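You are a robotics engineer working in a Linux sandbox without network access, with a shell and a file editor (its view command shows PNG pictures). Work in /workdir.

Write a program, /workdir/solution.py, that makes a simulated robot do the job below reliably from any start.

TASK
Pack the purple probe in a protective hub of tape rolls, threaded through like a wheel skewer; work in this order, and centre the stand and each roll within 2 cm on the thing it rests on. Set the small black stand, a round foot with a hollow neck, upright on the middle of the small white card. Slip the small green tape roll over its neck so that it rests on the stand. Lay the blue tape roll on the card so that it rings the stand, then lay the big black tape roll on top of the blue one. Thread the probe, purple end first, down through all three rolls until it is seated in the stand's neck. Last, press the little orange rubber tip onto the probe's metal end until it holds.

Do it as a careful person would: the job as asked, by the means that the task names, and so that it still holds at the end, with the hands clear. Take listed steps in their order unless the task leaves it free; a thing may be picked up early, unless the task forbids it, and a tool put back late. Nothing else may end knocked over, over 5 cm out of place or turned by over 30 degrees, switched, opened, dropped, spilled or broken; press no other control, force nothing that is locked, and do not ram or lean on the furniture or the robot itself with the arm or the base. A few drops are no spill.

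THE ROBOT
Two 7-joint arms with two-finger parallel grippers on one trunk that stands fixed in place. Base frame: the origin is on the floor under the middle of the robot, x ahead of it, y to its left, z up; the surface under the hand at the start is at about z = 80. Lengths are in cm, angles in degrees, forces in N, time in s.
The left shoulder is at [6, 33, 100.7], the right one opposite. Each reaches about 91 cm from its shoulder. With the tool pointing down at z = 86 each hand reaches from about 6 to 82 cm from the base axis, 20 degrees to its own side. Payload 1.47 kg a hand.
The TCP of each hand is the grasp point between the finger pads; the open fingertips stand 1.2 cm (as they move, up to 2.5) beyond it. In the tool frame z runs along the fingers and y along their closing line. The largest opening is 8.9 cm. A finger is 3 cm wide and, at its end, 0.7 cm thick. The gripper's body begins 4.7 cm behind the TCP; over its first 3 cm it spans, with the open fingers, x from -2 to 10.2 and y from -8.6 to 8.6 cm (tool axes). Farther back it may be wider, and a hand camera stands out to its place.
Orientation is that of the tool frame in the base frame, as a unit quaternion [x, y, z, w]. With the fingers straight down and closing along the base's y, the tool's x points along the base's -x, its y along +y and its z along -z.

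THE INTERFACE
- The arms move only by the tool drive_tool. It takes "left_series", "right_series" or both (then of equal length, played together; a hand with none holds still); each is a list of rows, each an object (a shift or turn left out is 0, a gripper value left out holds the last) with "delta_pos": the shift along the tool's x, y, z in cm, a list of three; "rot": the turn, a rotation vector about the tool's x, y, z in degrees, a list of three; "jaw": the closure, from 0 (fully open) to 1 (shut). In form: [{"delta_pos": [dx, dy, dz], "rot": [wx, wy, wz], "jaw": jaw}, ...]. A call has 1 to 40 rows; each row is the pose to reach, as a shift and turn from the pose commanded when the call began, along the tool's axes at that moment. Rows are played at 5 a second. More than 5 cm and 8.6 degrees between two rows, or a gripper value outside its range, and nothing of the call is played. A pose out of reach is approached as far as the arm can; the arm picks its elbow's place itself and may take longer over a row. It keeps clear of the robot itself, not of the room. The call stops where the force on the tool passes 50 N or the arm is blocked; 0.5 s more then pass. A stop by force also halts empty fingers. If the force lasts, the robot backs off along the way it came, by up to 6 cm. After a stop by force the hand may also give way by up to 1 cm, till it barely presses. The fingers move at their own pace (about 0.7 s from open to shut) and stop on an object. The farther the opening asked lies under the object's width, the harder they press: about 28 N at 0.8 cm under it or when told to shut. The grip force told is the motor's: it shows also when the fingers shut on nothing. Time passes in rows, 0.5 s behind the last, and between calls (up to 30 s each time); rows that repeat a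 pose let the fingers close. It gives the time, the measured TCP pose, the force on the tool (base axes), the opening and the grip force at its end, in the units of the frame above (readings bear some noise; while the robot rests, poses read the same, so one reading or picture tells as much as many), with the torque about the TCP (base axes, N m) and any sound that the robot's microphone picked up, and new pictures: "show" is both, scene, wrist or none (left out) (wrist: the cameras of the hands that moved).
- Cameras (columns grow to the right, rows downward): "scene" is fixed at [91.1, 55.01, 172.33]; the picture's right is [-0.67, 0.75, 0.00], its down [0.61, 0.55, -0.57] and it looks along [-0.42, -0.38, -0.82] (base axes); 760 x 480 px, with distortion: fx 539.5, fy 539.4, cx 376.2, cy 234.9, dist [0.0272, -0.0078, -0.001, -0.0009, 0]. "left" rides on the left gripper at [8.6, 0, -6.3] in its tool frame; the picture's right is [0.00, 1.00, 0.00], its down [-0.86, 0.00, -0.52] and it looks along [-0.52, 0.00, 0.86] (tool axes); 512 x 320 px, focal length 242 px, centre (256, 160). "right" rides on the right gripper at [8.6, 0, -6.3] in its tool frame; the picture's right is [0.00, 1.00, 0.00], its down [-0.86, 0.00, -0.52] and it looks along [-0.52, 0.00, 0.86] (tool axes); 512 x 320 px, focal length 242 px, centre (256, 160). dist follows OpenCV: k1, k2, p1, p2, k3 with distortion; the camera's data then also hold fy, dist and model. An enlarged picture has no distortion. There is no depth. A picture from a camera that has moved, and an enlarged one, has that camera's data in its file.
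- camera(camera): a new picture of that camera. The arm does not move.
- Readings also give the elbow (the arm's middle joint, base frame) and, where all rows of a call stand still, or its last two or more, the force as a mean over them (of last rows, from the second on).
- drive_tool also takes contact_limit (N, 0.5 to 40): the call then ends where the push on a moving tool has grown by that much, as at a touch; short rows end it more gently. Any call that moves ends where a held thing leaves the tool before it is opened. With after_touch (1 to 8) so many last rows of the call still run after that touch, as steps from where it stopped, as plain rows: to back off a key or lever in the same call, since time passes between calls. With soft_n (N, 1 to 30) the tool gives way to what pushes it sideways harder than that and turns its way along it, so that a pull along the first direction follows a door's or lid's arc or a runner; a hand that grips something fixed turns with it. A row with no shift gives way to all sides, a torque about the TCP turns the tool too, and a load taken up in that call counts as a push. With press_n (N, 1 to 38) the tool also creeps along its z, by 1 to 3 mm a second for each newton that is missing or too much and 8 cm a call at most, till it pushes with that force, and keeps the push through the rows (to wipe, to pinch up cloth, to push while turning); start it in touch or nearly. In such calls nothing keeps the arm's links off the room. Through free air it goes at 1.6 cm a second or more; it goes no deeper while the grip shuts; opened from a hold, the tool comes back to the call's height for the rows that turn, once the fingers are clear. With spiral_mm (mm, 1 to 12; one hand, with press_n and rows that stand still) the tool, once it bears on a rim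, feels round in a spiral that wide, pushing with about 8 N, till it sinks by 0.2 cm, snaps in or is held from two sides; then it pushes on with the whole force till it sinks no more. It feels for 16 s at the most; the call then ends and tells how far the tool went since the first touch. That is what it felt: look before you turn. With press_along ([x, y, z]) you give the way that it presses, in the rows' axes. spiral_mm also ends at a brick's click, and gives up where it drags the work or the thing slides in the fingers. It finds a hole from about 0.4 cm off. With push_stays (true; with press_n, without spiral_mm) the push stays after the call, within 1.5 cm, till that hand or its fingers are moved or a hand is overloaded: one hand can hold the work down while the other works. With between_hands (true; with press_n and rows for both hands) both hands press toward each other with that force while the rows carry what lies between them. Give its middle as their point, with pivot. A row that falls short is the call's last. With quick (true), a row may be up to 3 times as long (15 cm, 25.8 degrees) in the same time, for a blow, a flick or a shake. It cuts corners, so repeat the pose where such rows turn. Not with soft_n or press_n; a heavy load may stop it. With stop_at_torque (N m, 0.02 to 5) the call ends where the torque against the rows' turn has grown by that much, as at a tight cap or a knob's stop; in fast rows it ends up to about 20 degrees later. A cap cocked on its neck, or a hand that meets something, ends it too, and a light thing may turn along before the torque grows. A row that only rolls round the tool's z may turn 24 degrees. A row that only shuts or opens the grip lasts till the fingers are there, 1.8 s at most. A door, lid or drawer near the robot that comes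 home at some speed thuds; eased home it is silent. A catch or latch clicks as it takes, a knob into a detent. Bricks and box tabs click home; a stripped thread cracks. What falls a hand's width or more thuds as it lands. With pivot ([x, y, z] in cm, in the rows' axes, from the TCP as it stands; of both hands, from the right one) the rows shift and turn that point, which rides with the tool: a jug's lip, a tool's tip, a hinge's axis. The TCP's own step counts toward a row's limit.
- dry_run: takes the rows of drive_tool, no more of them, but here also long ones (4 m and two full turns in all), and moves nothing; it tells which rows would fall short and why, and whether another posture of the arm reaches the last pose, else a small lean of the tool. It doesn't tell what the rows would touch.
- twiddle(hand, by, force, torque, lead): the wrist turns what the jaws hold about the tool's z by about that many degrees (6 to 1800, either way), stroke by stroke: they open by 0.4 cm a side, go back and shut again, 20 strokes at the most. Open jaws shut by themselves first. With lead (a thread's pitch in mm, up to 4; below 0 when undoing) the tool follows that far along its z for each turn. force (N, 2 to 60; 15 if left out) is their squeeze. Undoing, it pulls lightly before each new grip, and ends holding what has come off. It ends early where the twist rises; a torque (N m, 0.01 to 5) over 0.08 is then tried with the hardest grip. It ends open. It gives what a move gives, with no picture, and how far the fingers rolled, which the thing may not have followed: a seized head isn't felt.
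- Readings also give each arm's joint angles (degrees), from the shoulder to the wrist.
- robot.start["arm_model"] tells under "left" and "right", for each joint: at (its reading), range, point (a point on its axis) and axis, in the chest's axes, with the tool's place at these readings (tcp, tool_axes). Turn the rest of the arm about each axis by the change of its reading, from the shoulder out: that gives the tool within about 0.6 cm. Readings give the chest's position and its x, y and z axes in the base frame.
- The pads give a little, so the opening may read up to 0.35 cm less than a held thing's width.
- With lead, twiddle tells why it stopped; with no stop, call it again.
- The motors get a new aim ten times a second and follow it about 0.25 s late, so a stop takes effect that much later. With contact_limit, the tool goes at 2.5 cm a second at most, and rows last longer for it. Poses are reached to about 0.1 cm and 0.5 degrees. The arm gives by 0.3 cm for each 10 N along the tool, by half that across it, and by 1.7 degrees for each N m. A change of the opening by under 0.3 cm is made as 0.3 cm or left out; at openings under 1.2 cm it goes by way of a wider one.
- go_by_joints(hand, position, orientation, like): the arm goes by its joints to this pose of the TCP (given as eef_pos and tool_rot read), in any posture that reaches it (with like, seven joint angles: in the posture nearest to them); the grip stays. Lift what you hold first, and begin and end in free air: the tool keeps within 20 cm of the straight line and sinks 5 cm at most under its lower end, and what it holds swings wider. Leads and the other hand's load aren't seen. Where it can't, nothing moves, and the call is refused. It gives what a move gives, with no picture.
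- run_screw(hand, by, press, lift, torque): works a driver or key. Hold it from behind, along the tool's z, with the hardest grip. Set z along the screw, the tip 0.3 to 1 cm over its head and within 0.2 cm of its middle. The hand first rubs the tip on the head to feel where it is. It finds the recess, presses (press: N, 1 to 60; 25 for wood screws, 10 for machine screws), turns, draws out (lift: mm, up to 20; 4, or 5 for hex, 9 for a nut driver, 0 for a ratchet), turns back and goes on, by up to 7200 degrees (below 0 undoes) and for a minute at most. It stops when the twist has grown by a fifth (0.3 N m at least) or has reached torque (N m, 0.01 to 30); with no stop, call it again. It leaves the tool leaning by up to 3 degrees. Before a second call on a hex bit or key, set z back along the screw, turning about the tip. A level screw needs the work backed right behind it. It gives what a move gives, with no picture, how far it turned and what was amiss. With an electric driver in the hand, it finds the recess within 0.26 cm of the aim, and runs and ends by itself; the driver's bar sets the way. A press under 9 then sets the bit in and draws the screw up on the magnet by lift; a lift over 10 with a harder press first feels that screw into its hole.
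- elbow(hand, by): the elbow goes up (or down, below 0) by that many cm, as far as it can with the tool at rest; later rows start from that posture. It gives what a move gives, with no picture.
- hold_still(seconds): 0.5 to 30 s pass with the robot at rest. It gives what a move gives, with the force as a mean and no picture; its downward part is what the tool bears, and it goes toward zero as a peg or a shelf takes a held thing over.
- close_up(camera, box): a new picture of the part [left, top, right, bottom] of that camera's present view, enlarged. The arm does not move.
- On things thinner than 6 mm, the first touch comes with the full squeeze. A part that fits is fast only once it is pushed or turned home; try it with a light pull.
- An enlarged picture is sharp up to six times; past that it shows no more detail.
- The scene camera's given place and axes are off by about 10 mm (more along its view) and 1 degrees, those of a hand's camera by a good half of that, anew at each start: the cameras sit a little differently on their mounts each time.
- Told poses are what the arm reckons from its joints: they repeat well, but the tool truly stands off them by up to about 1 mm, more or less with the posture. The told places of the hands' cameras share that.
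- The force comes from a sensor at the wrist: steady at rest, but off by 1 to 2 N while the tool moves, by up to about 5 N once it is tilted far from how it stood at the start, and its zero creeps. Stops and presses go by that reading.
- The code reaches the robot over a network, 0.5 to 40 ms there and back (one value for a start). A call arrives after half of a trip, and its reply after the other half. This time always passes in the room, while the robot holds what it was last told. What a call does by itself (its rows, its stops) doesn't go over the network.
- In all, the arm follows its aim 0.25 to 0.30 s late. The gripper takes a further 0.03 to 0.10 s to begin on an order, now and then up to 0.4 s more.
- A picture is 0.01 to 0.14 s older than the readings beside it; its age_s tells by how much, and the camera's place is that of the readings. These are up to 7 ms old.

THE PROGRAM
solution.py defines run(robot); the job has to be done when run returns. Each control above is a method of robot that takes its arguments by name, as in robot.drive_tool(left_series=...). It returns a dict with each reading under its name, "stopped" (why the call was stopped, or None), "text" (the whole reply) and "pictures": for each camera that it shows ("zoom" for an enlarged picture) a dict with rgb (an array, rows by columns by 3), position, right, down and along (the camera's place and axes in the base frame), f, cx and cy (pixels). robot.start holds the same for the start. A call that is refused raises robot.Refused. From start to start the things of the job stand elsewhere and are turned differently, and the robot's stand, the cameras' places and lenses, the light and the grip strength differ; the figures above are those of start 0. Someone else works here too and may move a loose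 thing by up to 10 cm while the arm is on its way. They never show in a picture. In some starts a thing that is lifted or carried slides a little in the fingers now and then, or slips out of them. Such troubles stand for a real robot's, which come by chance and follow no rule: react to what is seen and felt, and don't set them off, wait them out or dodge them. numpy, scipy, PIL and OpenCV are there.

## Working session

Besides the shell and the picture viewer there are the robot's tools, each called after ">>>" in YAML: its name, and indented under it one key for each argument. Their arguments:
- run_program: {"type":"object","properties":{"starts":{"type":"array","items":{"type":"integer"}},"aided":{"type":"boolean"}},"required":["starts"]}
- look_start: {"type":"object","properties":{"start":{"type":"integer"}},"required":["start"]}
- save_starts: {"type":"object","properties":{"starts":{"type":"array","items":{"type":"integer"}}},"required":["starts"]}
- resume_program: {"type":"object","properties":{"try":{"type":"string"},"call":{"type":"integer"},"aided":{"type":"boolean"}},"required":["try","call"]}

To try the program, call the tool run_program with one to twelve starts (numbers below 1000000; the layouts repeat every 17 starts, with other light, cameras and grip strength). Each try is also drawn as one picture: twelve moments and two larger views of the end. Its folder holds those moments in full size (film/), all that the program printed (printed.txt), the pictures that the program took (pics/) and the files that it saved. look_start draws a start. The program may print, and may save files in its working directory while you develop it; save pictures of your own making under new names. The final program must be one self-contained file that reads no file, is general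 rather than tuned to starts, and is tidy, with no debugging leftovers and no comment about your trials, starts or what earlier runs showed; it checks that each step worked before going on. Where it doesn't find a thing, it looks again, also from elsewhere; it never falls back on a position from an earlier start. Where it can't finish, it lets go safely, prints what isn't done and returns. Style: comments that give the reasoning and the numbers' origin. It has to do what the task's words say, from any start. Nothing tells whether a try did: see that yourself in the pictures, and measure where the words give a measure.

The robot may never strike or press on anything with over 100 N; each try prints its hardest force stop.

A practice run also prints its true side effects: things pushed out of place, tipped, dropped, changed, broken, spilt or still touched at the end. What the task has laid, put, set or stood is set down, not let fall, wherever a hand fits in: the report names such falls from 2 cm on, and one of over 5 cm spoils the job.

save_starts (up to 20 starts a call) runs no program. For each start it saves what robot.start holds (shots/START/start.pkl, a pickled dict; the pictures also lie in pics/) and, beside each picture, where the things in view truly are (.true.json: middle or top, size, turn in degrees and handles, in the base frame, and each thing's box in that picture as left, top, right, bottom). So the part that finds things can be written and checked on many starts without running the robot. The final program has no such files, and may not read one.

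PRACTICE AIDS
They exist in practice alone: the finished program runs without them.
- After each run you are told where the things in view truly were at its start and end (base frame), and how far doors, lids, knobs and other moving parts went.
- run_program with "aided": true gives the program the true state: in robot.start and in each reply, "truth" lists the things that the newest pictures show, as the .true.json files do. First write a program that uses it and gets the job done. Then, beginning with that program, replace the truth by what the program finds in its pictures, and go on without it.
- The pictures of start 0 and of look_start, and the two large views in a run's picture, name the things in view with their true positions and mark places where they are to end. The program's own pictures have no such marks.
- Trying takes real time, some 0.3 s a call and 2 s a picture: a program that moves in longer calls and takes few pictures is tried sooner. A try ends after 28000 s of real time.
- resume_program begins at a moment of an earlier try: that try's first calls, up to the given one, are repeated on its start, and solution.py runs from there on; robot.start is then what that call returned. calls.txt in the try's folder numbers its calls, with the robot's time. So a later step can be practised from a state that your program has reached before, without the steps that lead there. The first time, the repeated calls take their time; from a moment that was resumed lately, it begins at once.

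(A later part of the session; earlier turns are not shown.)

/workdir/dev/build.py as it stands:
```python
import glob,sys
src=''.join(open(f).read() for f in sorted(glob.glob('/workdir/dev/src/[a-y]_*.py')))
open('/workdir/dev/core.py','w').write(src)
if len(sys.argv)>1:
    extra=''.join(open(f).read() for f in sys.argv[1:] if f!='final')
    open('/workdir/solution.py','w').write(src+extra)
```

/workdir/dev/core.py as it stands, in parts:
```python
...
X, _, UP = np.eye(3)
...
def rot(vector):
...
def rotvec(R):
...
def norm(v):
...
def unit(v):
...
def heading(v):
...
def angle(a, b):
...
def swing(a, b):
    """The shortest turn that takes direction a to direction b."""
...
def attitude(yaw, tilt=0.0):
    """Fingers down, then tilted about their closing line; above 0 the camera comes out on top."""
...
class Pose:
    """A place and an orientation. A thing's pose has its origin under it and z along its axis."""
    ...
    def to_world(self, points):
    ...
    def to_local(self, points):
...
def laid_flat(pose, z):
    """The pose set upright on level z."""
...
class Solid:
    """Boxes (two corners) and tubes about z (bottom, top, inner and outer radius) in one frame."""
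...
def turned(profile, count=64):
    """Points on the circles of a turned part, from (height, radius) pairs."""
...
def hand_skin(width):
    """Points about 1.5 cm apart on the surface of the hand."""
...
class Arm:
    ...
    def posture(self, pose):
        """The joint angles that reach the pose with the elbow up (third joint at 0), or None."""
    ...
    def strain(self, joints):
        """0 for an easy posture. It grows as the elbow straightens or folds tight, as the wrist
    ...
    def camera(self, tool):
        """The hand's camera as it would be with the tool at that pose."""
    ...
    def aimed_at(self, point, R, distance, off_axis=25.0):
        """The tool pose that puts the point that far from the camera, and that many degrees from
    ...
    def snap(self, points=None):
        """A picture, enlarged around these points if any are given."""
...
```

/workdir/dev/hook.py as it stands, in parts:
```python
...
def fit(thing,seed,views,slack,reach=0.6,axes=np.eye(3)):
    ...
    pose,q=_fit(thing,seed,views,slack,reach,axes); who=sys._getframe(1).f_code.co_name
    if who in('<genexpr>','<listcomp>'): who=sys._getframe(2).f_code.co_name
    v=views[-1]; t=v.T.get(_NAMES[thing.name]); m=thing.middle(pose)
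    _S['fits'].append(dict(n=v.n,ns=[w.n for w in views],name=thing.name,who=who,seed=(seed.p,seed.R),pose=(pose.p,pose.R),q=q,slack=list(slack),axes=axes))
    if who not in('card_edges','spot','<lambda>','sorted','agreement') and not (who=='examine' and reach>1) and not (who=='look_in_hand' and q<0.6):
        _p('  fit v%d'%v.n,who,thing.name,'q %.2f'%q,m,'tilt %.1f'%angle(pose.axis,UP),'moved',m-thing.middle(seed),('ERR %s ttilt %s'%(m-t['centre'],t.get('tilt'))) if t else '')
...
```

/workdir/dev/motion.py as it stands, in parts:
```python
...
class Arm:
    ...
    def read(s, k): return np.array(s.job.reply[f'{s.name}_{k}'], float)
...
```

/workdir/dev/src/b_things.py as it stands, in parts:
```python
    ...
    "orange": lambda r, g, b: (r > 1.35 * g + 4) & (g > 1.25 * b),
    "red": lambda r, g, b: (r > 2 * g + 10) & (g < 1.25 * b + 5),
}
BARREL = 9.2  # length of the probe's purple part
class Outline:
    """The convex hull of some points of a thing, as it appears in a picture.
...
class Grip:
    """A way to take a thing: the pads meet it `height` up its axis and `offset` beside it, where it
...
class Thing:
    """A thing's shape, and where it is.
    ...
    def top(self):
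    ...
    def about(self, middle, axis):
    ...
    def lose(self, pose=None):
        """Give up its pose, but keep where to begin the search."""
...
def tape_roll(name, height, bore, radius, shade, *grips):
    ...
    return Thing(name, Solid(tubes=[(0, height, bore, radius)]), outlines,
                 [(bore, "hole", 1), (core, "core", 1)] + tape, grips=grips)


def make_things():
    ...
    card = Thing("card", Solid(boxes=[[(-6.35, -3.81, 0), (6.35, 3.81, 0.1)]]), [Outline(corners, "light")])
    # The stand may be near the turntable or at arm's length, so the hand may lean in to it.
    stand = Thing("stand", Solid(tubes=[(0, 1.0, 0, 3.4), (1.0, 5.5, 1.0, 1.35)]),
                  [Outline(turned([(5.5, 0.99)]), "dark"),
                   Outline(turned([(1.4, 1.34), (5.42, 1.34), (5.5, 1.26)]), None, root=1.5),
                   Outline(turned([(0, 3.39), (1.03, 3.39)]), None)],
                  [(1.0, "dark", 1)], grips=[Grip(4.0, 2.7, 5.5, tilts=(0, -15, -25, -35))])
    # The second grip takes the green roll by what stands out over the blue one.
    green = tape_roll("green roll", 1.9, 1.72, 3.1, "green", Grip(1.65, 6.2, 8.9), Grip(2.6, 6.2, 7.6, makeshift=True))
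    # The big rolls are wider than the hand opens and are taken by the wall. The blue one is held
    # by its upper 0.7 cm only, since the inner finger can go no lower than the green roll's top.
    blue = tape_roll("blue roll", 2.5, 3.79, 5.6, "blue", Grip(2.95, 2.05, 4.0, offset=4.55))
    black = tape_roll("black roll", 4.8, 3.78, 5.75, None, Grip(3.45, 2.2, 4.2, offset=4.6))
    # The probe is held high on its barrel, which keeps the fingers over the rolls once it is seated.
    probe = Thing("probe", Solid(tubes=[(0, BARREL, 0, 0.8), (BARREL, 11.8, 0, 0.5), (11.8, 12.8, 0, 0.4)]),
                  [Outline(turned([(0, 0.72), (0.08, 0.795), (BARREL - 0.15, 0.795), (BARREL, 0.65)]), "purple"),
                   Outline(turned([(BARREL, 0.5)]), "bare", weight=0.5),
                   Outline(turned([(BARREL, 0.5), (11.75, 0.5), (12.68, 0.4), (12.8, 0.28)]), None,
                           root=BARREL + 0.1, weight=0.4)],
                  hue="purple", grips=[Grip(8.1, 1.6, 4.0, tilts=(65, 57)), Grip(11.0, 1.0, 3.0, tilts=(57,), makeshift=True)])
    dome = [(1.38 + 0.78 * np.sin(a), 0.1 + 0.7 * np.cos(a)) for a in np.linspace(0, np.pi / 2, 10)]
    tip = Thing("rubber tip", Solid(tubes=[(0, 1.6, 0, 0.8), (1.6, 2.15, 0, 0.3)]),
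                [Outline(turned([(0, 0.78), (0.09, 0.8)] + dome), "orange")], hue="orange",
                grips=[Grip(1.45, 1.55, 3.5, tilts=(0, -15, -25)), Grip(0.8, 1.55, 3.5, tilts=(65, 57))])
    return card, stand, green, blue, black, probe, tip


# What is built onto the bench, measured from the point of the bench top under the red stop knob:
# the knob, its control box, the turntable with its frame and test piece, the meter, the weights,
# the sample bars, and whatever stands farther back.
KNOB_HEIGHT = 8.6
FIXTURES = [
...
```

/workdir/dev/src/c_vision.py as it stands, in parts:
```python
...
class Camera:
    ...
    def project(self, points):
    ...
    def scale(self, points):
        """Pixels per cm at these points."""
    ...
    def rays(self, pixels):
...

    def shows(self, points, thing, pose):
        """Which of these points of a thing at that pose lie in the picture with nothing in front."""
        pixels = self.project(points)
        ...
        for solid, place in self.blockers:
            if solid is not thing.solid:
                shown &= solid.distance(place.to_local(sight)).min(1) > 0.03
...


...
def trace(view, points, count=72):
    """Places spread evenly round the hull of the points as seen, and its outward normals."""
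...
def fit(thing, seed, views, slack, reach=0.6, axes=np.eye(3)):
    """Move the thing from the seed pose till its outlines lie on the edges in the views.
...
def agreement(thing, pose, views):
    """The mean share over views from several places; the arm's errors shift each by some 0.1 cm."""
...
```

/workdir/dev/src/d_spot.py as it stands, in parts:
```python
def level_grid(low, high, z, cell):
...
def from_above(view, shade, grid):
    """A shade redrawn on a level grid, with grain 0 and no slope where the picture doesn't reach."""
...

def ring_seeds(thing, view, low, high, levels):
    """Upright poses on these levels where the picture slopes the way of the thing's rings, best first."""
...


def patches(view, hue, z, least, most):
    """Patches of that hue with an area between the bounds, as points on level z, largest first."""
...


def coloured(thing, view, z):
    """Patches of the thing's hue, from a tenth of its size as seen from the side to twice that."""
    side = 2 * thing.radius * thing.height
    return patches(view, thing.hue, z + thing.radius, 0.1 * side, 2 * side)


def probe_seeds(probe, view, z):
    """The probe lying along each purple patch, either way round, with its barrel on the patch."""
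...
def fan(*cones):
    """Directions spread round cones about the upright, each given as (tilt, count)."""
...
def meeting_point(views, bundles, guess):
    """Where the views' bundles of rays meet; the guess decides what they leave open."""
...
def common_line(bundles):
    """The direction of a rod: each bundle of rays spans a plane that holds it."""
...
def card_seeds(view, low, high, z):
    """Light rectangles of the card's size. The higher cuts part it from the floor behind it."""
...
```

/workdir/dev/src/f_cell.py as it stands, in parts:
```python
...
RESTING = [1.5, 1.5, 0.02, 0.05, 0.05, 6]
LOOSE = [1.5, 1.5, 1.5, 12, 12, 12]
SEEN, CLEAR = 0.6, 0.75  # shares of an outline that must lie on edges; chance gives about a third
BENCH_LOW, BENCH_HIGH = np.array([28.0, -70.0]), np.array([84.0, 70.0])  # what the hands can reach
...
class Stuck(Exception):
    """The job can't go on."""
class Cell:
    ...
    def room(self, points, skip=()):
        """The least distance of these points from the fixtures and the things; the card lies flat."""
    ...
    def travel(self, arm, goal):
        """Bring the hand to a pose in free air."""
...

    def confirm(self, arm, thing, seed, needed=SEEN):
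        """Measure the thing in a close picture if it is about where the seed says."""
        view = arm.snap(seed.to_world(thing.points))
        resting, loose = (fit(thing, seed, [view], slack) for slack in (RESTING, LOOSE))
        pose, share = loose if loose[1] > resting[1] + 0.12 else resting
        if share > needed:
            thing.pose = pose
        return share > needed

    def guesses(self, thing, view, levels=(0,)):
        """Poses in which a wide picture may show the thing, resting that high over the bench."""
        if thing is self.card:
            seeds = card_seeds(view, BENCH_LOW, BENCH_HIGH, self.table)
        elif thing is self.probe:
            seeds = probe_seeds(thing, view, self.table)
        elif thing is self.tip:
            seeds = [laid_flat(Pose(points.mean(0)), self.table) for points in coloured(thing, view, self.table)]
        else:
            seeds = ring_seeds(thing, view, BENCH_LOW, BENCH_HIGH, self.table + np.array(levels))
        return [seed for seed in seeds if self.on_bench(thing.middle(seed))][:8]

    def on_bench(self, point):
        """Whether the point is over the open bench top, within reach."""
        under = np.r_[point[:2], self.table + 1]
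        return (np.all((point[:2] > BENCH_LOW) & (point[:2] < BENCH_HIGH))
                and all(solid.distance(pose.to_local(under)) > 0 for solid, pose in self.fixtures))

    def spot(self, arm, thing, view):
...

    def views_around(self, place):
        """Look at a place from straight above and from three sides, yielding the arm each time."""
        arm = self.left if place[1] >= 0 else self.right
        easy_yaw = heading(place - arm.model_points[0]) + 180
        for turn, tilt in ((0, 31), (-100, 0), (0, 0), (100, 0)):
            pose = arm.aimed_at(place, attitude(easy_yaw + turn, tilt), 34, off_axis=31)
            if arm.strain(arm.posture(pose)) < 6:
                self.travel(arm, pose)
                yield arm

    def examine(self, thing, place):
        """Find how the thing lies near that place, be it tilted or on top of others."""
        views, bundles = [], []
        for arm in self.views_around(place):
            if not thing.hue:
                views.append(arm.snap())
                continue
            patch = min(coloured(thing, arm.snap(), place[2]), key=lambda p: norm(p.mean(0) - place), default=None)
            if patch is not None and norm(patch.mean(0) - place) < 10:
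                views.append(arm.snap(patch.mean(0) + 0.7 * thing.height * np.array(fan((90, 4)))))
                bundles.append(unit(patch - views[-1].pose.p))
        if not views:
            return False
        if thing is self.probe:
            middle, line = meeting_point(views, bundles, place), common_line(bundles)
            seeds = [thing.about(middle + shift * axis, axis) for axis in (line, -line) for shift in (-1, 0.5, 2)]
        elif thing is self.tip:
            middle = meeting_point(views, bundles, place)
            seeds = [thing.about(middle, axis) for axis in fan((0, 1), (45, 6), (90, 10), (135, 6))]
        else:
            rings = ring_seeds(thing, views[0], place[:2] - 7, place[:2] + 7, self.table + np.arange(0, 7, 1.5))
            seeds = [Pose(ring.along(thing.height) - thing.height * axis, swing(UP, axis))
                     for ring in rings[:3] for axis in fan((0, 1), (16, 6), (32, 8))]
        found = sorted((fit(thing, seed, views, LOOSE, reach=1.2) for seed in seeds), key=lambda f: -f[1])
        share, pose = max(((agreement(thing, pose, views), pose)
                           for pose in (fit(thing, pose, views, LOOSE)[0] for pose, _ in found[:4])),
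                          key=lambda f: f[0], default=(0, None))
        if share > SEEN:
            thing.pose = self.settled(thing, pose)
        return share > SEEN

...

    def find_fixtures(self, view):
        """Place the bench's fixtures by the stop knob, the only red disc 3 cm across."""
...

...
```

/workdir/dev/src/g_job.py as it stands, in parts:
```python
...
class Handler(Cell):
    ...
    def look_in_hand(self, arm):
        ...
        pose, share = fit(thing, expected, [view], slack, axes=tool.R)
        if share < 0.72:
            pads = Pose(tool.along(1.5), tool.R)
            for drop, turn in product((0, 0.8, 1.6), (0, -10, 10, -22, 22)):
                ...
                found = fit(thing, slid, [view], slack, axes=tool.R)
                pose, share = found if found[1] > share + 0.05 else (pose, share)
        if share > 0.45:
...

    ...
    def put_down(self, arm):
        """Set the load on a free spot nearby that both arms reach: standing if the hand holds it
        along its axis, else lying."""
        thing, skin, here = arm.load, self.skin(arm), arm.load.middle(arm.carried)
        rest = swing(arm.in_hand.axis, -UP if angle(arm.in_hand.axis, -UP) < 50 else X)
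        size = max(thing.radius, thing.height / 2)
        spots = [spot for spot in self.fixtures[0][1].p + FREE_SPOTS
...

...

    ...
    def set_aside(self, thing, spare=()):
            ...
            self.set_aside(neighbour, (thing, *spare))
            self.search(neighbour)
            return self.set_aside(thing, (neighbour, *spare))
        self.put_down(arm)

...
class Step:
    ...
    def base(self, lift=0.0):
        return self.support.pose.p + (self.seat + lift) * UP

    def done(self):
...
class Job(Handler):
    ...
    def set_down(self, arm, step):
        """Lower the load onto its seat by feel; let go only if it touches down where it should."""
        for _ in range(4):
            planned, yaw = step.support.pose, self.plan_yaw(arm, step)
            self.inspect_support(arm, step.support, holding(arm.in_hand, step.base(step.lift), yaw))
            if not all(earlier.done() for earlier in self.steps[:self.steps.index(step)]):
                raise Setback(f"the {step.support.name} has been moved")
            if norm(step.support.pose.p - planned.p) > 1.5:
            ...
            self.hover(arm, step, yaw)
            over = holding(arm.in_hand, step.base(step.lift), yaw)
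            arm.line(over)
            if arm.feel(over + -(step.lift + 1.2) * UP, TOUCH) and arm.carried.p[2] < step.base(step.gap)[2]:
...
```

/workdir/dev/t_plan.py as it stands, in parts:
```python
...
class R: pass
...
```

```bash
cd /workdir/dev; cat > ed.py <<'EOF'
def sub(f,a,b):
    p='/workdir/dev/src/'+f; s=open(p).read(); assert s.count(a)==1,(f,s.count(a),a); open(p,'w').write(s.replace(a,b))
def between(f,a,b,new):
    p='/workdir/dev/src/'+f; s=open(p).read(); assert s.count(a)==1,(f,a); i=s.index(a); j=s.index(b,i); open(p,'w').write(s[:i]+new+s[j:])
EOF
python3 - <<'EOF'
from ed import *
sub('b_things.py','''    "red": lambda''','''    "green": lambda r, g, b: g > 1.15 * np.maximum(r, b) + 3,
    "blue": lambda r, g, b: (b > 1.5 * r + 4) & (g > r),
    "cardboard": lambda r, g, b: (r > g) & (r < 1.35 * g) & (g > 1.15 * b + 3),
    "red": lambda''')
sub('b_things.py','''[(bore, "hole", 1), (core, "core", 1)] + tape, grips=grips)''','''[(bore, "hole", 1), (core, "core", 1)] + tape, shade or "cardboard", grips)''')
between('b_things.py','''    # The stand may be near the turntable''','''    dome = [''','''    # The stand may be near the turntable or at arm's length, so the hand may lean in to it.
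    stand = Thing("stand", Solid(tubes=[(0, 1.0, 0, 3.4), (1.0, 5.5, 1.0, 1.35)]),
                  [Outline(turned([(5.5, 0.99)]), "dark"),
                   Outline(turned([(1.4, 1.34), (5.42, 1.34), (5.5, 1.26)]), None, root=1.5),
                   Outline(turned([(0, 3.39), (1.03, 3.39)]), None)],
                  [(1.0, "dark", 1)],
                  grips=[Grip(4.0, 2.7, 5.5, tilts=(0, -15, -25, -35)), Grip(4.0, 2.7, 5.5, tilts=(65,))])
    # A roll that has fallen may lean on the hub or stand on its rim, and is then taken aslant.
    aslant = dict(tilts=(20, -20, 45, -45), makeshift=True)
    # The second grip takes the green roll by what stands out over the blue one.
    green = tape_roll("green roll", 1.9, 1.72, 3.1, "green", Grip(1.65, 6.2, 8.9),
                      Grip(2.6, 6.2, 7.6, makeshift=True), Grip(1.9, 6.2, 8.9, **aslant))
    # The big rolls are wider than the hand opens and are taken by the wall. The blue one is held
    # by its upper 0.7 cm only, since the inner finger can go no lower than the green roll's top.
    blue = tape_roll("blue roll", 2.5, 3.79, 5.6, "blue",
                     Grip(2.95, 2.05, 4.0, offset=4.55), Grip(2.6, 2.05, 4.0, offset=4.55, **aslant))
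    black = tape_roll("black roll", 4.8, 3.78, 5.75, None,
                      Grip(3.45, 2.2, 4.2, offset=4.6), Grip(4.4, 2.2, 4.2, offset=4.6, **aslant))
    # The probe is held high on its barrel, which keeps the fingers over the rolls once it is seated,
    # and nearly crosswise: at a tilt of 49 the camera would see it end on.
    probe = Thing("probe", Solid(tubes=[(0, BARREL, 0, 0.8), (BARREL, 11.8, 0, 0.5), (11.8, 12.8, 0, 0.4)]),
                  [Outline(turned([(0, 0.72), (0.08, 0.795), (BARREL - 0.15, 0.795), (BARREL, 0.65)]), "purple"),
                   Outline(turned([(BARREL, 0.5)]), "bare", weight=0.5),
                   Outline(turned([(BARREL, 0.5), (11.75, 0.5), (12.68, 0.4), (12.8, 0.28)]), None,
                           root=BARREL + 0.1, weight=0.4)],
                  hue="purple",
                  grips=[Grip(8.1, 1.6, 4.0, tilts=(72, 65))]
                  + [Grip(height, width, width + 2.2, tilts=(90, 57, 123, -57, -123), makeshift=True)
                     for height, width in ((7.5, 1.6), (11.0, 1.0), (2.5, 1.6))])
''')
between('d_spot.py','def ring_seeds(','def patches(','''def downhill(image, floor):
    """Where the image falls off to, as x and y of a vector that is near 1 long if it is steep."""
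    slopes = -np.array(np.gradient(image))[::-1]
    return slopes / (np.hypot(*slopes) + floor)


def ring_seeds(thing, view, low, high, z):
    """Upright poses on level z where the picture slopes the way of the thing's rings, best first."""
    cell, score = 0.2, 0
    grid = level_grid(low - thing.radius, high + thing.radius, z + thing.height, cell)
    for radius, shade, weight in thing.rings:
        image, inside = from_above(view, shade, grid)
        down_x, down_y = downhill(image, 1.5) * inside
        reach = int(radius / cell) + 2
        dy, dx = np.mgrid[-reach:reach + 1, -reach:reach + 1]
        band = np.maximum(1 - np.abs(np.hypot(dx, dy) - radius / cell), 0)
        band /= band.sum() * np.maximum(np.hypot(dx, dy), 1)
        score += weight * (cv2.filter2D(down_x, -1, band * dx) + cv2.filter2D(down_y, -1, band * dy))
    peaks = (score == cv2.dilate(score, np.ones((11, 11)))) & (score > 0.25)
    seeds = [Pose(top - thing.height * UP) for top in grid[peaks][np.argsort(-score[peaks])[:60]]]
    return [seed for seed in seeds if view.shows(seed.to_world(thing.outlines[0].points), thing, seed).mean() > 0.4]


def outline_seeds(thing, view, place):
    """Poses of any tilt within 10 cm of the place that suit the picture's slopes, best first.

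    Each attitude is drawn once and slid over the picture, which amounts to a turn about the camera.
    """
    span, found = int(10 * view.scale(place)), []
    slopes = {shade: np.pad(downhill(cv2.GaussianBlur(view.shade(shade or "light")[0], (0, 0), 1.5), 0.5),
                            ((0, 0), (span, span), (span, span)))
              for shade in (outline.shade for outline in thing.outlines)}
    for axis, rise in product(fan((0, 1), (20, 6), (40, 12), (60, 16), (80, 18), (112, 18)), (-1, 1.5, 4)):
        pose, falls = thing.about(place + rise * UP, axis), []
        for outline in thing.outlines:
            places, normals = trace(view, pose.to_world(outline.points), 24)
            shown = view.shows(places, thing, pose, alone=True) & (pose.to_local(places)[:, 2] > outline.root)
            for (u, v), normal in zip(view.project(places[shown]).round().astype(int), normals[shown]):
                down_x, down_y = slopes[outline.shade][:, v:v + 2 * span:2, u:u + 2 * span:2]
                fall = float(normal[0]) * down_x + float(normal[1]) * down_y
                falls.append(fall if outline.shade else np.abs(fall) - 0.3)
        if falls:
            score = np.sum(falls, axis=0) / np.sqrt(len(falls))
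            slide = 2 * np.array(np.unravel_index(score.argmax(), score.shape))[::-1] - span
            pixel = view.project(thing.middle(pose))
            turn = swing(view.rays(pixel), view.rays(pixel + slide))
            found.append((score.max(), Pose(view.pose.p, turn) @ (pose + -view.pose.p)))
    return [pose for _, pose in sorted(found, key=lambda item: -item[0])]


''')
sub('d_spot.py','''from a tenth of its size as seen from the side to twice that."""''','''from a tenth of its size as seen from the side to five times that."""''')
sub('d_spot.py','0.1 * side, 2 * side','0.1 * side, 5 * side')
sub('c_vision.py','''    def shows(self, points, thing, pose):
        """Which of these points of a thing at that pose lie in the picture with nothing in front."""''','''    def shows(self, points, thing, pose, alone=False):
        """Which of these points of a thing at that pose lie in the picture with nothing in front;
        `alone` leaves all other things out."""''')
sub('c_vision.py','''            if solid is not thing.solid:''','''            if solid is not thing.solid and not alone:''')
between('f_cell.py','    def confirm(','    def on_bench(','''    def confirm(self, arm, thing, seed, needed=SEEN):
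        """Measure the thing in a close picture if it is about where the seed says."""
        views = [arm.snap(seed.to_world(thing.points))]
        pose, share = fit(thing, seed, views, RESTING)
        # Rims that lie 0.35 cm apart may be taken for each other, so a poor fit is begun anew nearby.
        for shift in fan((90, 6)) if share < 0.85 else []:
            found = fit(thing, seed + 0.4 * shift, views, RESTING)
            pose, share = found if found[1] > share + 0.03 else (pose, share)
        found = fit(thing, seed, views, LOOSE)
        pose, share = found if found[1] > share + 0.12 else (pose, share)
        if share > needed:
            thing.pose = pose
        return share > needed

    def guesses(self, thing, view):
        """Poses in which a wide picture may show the thing resting on the bench."""
        if thing is self.card:
            seeds = card_seeds(view, BENCH_LOW, BENCH_HIGH, self.table)
        elif thing is self.probe:
            seeds = probe_seeds(thing, view, self.table)
        elif thing is self.tip:
            seeds = [laid_flat(Pose(points.mean(0)), self.table) for points in coloured(thing, view, self.table)]
        else:
            seeds = ring_seeds(thing, view, BENCH_LOW, BENCH_HIGH, self.table)
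        return [seed for seed in seeds if self.on_bench(thing.middle(seed))][:8]

''')
between('f_cell.py','    def views_around(','    def find_fixtures(','''    def views_around(self, place):
        """Look at a place from above and from the sides that the arm gets to, yielding it each time."""
        arm = self.left if place[1] >= 0 else self.right
        facing, skin = rot([0, 0, heading(arm.model_points[0] - place)]), hand_skin(arm.width)
        for side in fan((0, 1), (30, 4)):
            poses = [arm.aimed_at(place, swing(UP, facing @ side) @ attitude(yaw, 31), 34, off_axis=31)
                     for yaw in range(0, 360, 30)]
            cost, pose = min(((arm.strain(arm.posture(pose)) + norm(rotvec(arm.pose.R.T @ pose.R)) / 200, pose)
                              for pose in poses if self.room(pose.to_world(skin)) > 3),
                             key=lambda option: option[0], default=(np.inf, None))
            if cost < 6:
                self.travel(arm, pose)
                yield arm

    def examine(self, thing, place):
        """Find how the thing lies near that place, be it tilted or on top of others."""
        views, bundles, seeds = [], [], []
        for arm in self.views_around(place):
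            view = arm.snap()
            if thing.rings:
                views.append(view)
                seeds += outline_seeds(thing, view, place)[:4]
                continue
            patch = min(coloured(thing, view, place[2]), key=lambda p: norm(p.mean(0) - place), default=None)
            if patch is not None and norm(patch.mean(0) - place) < 10:
                views.append(arm.snap(patch.mean(0) + 0.7 * thing.height * np.array(fan((90, 4)))))
                bundles.append(unit(patch - view.pose.p))
        if bundles and thing is self.probe:
            middle, line = meeting_point(views, bundles, place), common_line(bundles)
            seeds = [thing.about(middle + shift * axis, axis) for axis in (line, -line) for shift in (-1, 0.5, 2)]
            seeds += probe_seeds(thing, views[0], self.table)
        elif bundles:
            middle = meeting_point(views, bundles, place)
            seeds = [thing.about(middle, axis) for axis in fan((0, 1), (45, 6), (90, 10), (135, 6))]
        found = sorted((fit(thing, seed, views, LOOSE, reach=1.2) for seed in seeds), key=lambda f: -f[1])
        poses = [fit(thing, pose, views, LOOSE)[0] for pose, _ in found[:4] if self.on_bench(thing.middle(pose))]
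        share, pose = max(((agreement(thing, pose, views), pose) for pose in poses),
                          key=lambda f: f[0], default=(0, None))
        if share > SEEN:
            thing.pose = self.settled(thing, pose)
        return share > SEEN

    def settled(self, thing, pose):
        """A pose that is nearly flat on the bench, standing or lying, made exactly so. A roll has
        two like faces; its top is the one that looks up, or else toward the robot."""
        middle, axis = thing.middle(pose), pose.axis
        if thing in (self.green, self.blue, self.black) and axis @ (UP - 0.1 * X) < 0:
            axis = -axis
        flat, level = (UP, thing.height / 2) if axis[2] > 0.7 else (unit(axis * [1, 1, 0]), thing.radius)
        if angle(axis, flat) < 4 and abs(middle[2] - self.table - level) < 0.5:
            middle, axis = np.r_[middle[:2], self.table + level], flat
        return thing.about(middle, axis)

    def search(self, thing):
        """Look all over the bench for a thing whose place isn't known, first where it was lost."""
        tried = []
        for arm in self.lookouts(thing.last_place):
            view = arm.snap()
            # One picture doesn't tell how the tip lies, nor whether the probe is propped up.
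            if thing not in (self.probe, self.tip) and self.spot(arm, thing, view):
                return
            places = [patch.mean(0) for patch in coloured(thing, view, self.table)] if thing.hue else []
            if thing.last_place is not None and thing is not self.card:
                places = sorted(places, key=lambda place: norm(place - thing.last_place)) + [thing.last_place]
            for place in (np.r_[place[:2], self.table + 2] for place in places):
                if self.on_bench(place) and all(norm(place - other) > 4 for other in tried):
                    tried.append(place)
                    if self.examine(thing, place):
                        return
        raise Stuck(f"the {thing.name} is nowhere to be seen")

''')
sub('g_job.py','''        rest = swing(arm.in_hand.axis, -UP if angle(arm.in_hand.axis, -UP) < 50 else X)
''','''        axis = arm.in_hand.axis
        rest = swing(axis, -UP if thing.rings or angle(axis, -UP) < 40 else axis * [1, 1, 0])
''')
sub('g_job.py','''        """Set the load on a free spot nearby that both arms reach: standing if the hand holds it
        along its axis, else lying."""''','''        """Set the load on a free spot nearby that both arms reach. The probe is laid down, and so is
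        the tip if the hand holds it crosswise."""''')
sub('g_job.py','''            self.search(neighbour)
            return self.set_aside(thing, (neighbour, *spare))''','''            self.search(neighbour)
            thing.lose()
            return self.set_aside(thing, (neighbour, *spare))''')
sub('g_job.py','''        return self.support.pose.p + (self.seat + lift) * UP
''','''        """The support's top is the part that is seen best, and the one that has to be met."""
        return np.r_[self.support.top()[:2], self.support.pose.p[2] + self.seat + lift]
''')
sub('g_job.py','''        """Lower the load onto its seat by feel; let go only if it touches down where it should."""
        for _ in range(4):
''','''        """Lower the load onto its seat by feel; let go only if it touches down where it should.

        The tightest fit leaves 0.2 cm. After two goes at the measured place, six more go round it.
        """
        for shift in [0 * X] * 2 + fan((90, 6)):
''')
sub('g_job.py','''            over = holding(arm.in_hand, step.base(step.lift), yaw)
''','''            over = holding(arm.in_hand, step.base(step.lift) + 0.3 * shift, yaw)
''')
sub('g_job.py','''        if share < 0.72:
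''','''        if share < 0.7:
''')
sub('g_job.py','''found if found[1] > share + 0.05 else (pose, share)''','''found if found[1] > share + 0.1 else (pose, share)''')
EOF
python3 build.py; python3 t_plan.py | cut -c1-215
```

```text
 0 sta l g0 o5.5 t 15 r 0 s0.0/0.0|gre l g0 o8.9 t  0 r 0 s0.0/0.0|blu l g0 o4.0 t  0 r 0 s0.0/0.0|bla r g0 o4.2 t  0 r 0 s0.0/0.0|pro l g0 o4.0 t 72 r 0 s0.0/0.0|rub r g0 o3.5 t  0 r 0 s0.0/0.0 10s
 1 sta l g0 o5.5 t  0 r 0 s0.0/0.0|gre l g0 o8.9 t  0 r 0 s0.0/0.0|blu l g0 o4.0 t  0 r 0 s0.0/0.0|bla r g0 o4.2 t  0 r 0 s0.0/0.0|pro l g0 o4.0 t 72 r 0 s0.0/0.0|rub r g0 o3.5 t  0 r 0 s0.0/0.0 10s
 2 sta l g0 o5.5 t  0 r 0 s0.0/0.0|gre l g0 o8.9 t  0 r 0 s0.0/0.0|blu l g0 o4.0 t  0 r 0 s0.0/0.0|bla r g0 o4.2 t  0 r 0 s0.0/0.0|pro r g0 o4.0 t 72 r 0 s0.4/0.0|rub r g0 o3.5 t  0 r 0 s0.0/0.0 10s
 3 sta l g0 o5.5 t  0 r 0 s0.1/0.0|gre l g0 o8.9 t  0 r 0 s0.0/0.0|blu l g0 o4.0 t  0 r 0 s0.0/0.0|bla r g0 o4.2 t  0 r 0 s0.1/0.0|pro l g0 o4.0 t 72 r 8 s0.0/0.1|rub r g0 o3.5 t  0 r 0 s0.0/0.0 10s
 4 sta l g0 o5.5 t 15 r 0 s0.0/0.0|gre l g0 o8.9 t  0 r 0 s0.0/0.0|blu l g0 o4.0 t  0 r 0 s0.0/0.0|bla r g0 o4.2 t  0 r 0 s0.0/0.0|pro l g0 o4.0 t 72 r 0 s0.0/0.2|rub r g0 o3.5 t  0 r 0 s0.0/0.0 10s
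 5 sta r g0 o5.5 t 15 r 0 s0.0/0.0|gre l g0 o8.9 t  0 r 0 s1.8/0.0|blu l g0 o4.0 t  0 r 0 s0.0/0.0|bla r g0 o4.2 t  0 r 0 s0.0/0.0|pro l g0 o4.0 t 72 r 0 s0.0/0.0|rub r g0 o3.5 t  0 r 0 s0.0/0.0 10s
 6 sta l g0 o5.5 t 15 r 0 s0.0/0.0|gre l g0 o8.9 t  0 r 0 s0.0/0.0|blu l g0 o4.0 t  0 r 0 s0.0/0.0|bla r g0 o4.2 t  0 r 0 s0.0/0.0|pro l g0 o2.6 t 65 r 8 s0.0/0.0|rub r g0 o3.5 t  0 r 0 s0.0/0.0 11s
 7 sta l g0 o5.5 t  0 r 0 s0.1/0.0|gre l g0 o8.9 t  0 r 0 s0.0/0.0|blu l g0 o4.0 t  0 r 0 s0.0/0.0|bla r g0 o4.2 t  0 r 0 s0.0/0.0|pro l g0 o4.0 t 72 r 0 s0.0/0.1|rub r g0 o3.5 t  0 r 0 s0.0/0.0 10s
 8 sta r g0 o5.5 t 25 r 0 s0.0/0.0|gre l g0 o8.9 t  0 r 0 s0.0/0.0|blu l g0 o4.0 t  0 r 0 s0.0/0.0|bla r g0 o4.2 t  0 r 0 s0.0/2.1|pro r g0 o4.0 t 72 r 0 s0.4/0.0|rub l g0 o3.5 t 15 r 0 s0.0/0.0 14s
 9 sta l g0 o5.5 t 25 r 0 s0.0/0.0|gre l g0 o8.9 t  0 r 0 s0.2/0.0|blu l g0 o4.0 t  0 r 0 s0.0/0.0|bla r g0 o4.2 t  0 r 0 s0.0/0.0|pro l g0 o4.0 t 72 r 0 s0.0/0.3|rub r g0 o3.5 t  0 r 0 s0.0/0.0 10s
10 sta r g0 o5.5 t 15 r 0 s0.0/0.0|gre l g0 o8.9 t  0 r 0 s0.0/0.0|blu l g0 o4.0 t  0 r 0 s0.0/0.0|bla r g0 o4.2 t  0 r 0 s0.1/0.0|pro r g0 o4.0 t 72 r 0 s0.4/0.0|rub l g0 o3.5 t  0 r 0 s0.0/0.0 11s
11 sta l g0 o5.5 t  0 r 0 s0.0/0.0|gre l g0 o8.9 t  0 r 0 s0.0/0.0|blu l g0 o4.0 t  0 r 0 s0.0/0.0|bla r g0 o4.2 t  0 r 0 s0.0/0.0|pro r g0 o4.0 t 72 r 0 s0.7/0.0|rub r g0 o3.5 t  0 r 0 s0.0/0.0 11s
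12 sta l g0 o5.5 t  0 r 0 s0.0/0.0|gre l g0 o8.9 t  0 r 0 s0.0/0.0|blu l g0 o4.0 t  0 r 0 s0.0/0.0|bla r g0 o4.2 t  0 r 0 s0.0/0.0|pro l g0 o4.0 t 72 r 0 s0.0/0.2|rub r g0 o3.5 t  0 r 0 s0.0/0.0 11s
13 sta r g0 o5.5 t 25 r 0 s0.0/0.0|gre l g0 o8.9 t  0 r 0 s0.0/0.0|blu l g0 o4.0 t  0 r 0 s0.0/0.0|bla r g0 o4.2 t  0 r 0 s0.0/0.0|pro l g0 o4.0 t 72 r 0 s0.0/0.0|rub r g0 o3.5 t  0 r 0 s0.0/0.0 11s
14 sta l g0 o5.5 t 15 r 0 s0.1/0.0|gre l g0 o8.9 t  0 r 0 s0.0/0.0|blu l g0 o4.0 t  0 r 0 s0.0/0.0|bla r g0 o4.2 t  0 r 0 s0.0/0.0|pro l g0 o4.0 t 72 r 0 s0.0/0.1|rub r g0 o3.5 t  0 r 0 s0.0/0.0 10s
15 sta l g0 o5.5 t 25 r 0 s0.0/0.0|gre l g0 o8.9 t  0 r 0 s0.0/0.0|blu l g0 o4.0 t  0 r 0 s0.0/0.0|bla r g0 o4.2 t  0 r 0 s0.0/0.0|pro l g0 o4.0 t 72 r 0 s0.0/0.2|rub r g0 o3.5 t 15 r 0 s0.0/0.0 11s
16 sta l g0 o5.5 t 15 r 0 s0.0/0.0|gre l g0 o8.9 t  0 r 0 s0.4/0.0|blu l g0 o4.0 t  0 r 0 s0.0/0.0|bla r g0 o4.2 t  0 r 0 s0.0/0.0|pro r g0 o4.0 t 72 r 0 s0.4/0.0|rub r g0 o3.5 t 15 r 0 s0.0/0.0 10s
```

```bash
cd /workdir/dev; cat > t_seed.py <<'EOF'
from tools import *
import time
np.set_printoptions(suppress=True,precision=2)
def test(run,ns,name,place):
    th=BY[name]; views=[own(load_view(run,n),THINGS) for n in ns]; t0=time.time(); seeds=[]
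    t=views[-1].T[NAMES[name]]
    for v in views:
        s=outline_seeds(th,v,np.array(place,float))[:4]; seeds+=s
        print('   ',[(np.round(norm(th.middle(p)-t['centre']),1),int(angle(p.axis,UP))) for p in s])
    t1=time.time()
    found=sorted((fit(th,s,views,LOOSE,reach=1.2) for s in seeds),key=lambda f:-f[1])
    print(np.array([f[1] for f in found]))
    p=fit(th,found[0][0],views,LOOSE)[0]
    print(run,name,'err',th.middle(p)-t['centre'],'tilt %.0f'%angle(p.axis,UP),t['tilt'],'agree %.2f'%agreement(th,p,views),'%.1fs %.1fs'%(t1-t0,time.time()-t1))
test('019_start7',[38,39,40,41],'green roll',[41,3,82])
test('019_start0',[48,49,50,51],'blue roll',[60,8,82])
test('018_start1',[43,44,45,46],'stand',[52,-4,82])
for r,n,name in (('019_start7',37,'green roll'),('019_start7',37,'black roll'),('019_start7',37,'blue roll'),('018_start1',28,'green roll'),('018_start1',28,'blue roll'),('018_start1',28,'black roll'),('019_start5',61,'black roll')):
    v=load_view(r,n); print(r,n,name,[p.mean(0).round()[:2] for p in coloured(BY[name],v,80)])
EOF
python3 t_seed.py 2>&1 | sed 's/np.float64//g; s/array//g'
```

```text
    [((1.3), 116), ((1.3), 118), ((1.3), 107), ((1.3), 106)]
    [((1.0), 106), ((1.5), 115), ((1.3), 74), ((3.0), 76)]
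    [((2.4), 73), ((0.7), 74), ((2.3), 119), ((2.3), 117)]
    [((1.5), 86), ((2.9), 115), ((1.4), 88), ((2.9), 113)]
[0.77 0.77 0.77 0.54 0.54 0.39 0.37 0.32 0.3  0.3  0.25 0.25 0.24 0.22
 0.21 0.2 ]
019_start7 green roll err [-0.03 -0.19 -0.02] tilt 90 90 agree 0.84 2.3s 14.7s
    [((0.4), 35), ((2.2), 35), ((0.7), 35), ((2.1), 23)]
    [((0.4), 35), ((2.1), 35), ((0.7), 35), ((0.6), 3)]
    [((1.0), 76), ((3.2), 80), ((1.3), 74), ((2.4), 77)]
    [((1.3), 36), ((1.4), 41), ((1.2), 116), ((0.9), 18)]
[0.75 0.75 0.75 0.74 0.74 0.74 0.74 0.59 0.3  0.28 0.26 0.23 0.22 0.22
 0.21 0.18]
019_start0 blue roll err [ 0.07  0.08 -0.01] tilt 30 32 agree 0.78 2.0s 14.5s
    [((3.2), 1), ((1.8), 2), ((3.3), 112), ((3.1), 79)]
    [((1.9), 5), ((0.7), 5), ((2.0), 20), ((1.9), 15)]
    [((1.1), 5), ((1.1), 18), ((1.4), 21), ((1.3), 4)]
    [((1.8), 4), ((0.4), 4), ((2.0), 21), ((1.0), 57)]
[0.64 0.64 0.63 0.63 0.6  0.59 0.58 0.36 0.36 0.36 0.35 0.34 0.33 0.32
 0.23 0.19]
018_start1 stand err [0.1  0.23 0.07] tilt 1 0 agree 0.72 2.3s 14.5s
019_start7 37 green roll [([39.,  7.])]
019_start7 37 black roll [([ 55., -10.])]
019_start7 37 blue roll [([43., 28.])]
018_start1 28 green roll [([40.,  7.]), ([73.,  3.])]
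018_start1 28 blue roll [([51., 18.]), ([68., 20.])]
018_start1 28 black roll [([69., 24.]), ([51., 20.])]
019_start5 61 black roll [([52.,  5.]), ([74., 24.])]
```

```bash
cd /workdir/dev; sed -i "s/if who in('<genexpr>','<listcomp>'): who=sys._getframe(2).f_code.co_name/k=1\n    while who in('<genexpr>','<listcomp>'): k+=1; who=sys._getframe(k).f_code.co_name/" hook.py; sed -i "s/and not (who=='look_in_hand' and q<0.6):/and not (who in('look_in_hand','confirm') and q<0.6 and v.n==_S.get('lastn')):\n        _S['lastn']=v.n/" hook.py; python3 build.py hook.py x_drop.py; python3 -c "import ast;ast.parse(open('../solution.py').read())"
```

```text
(no output)
```

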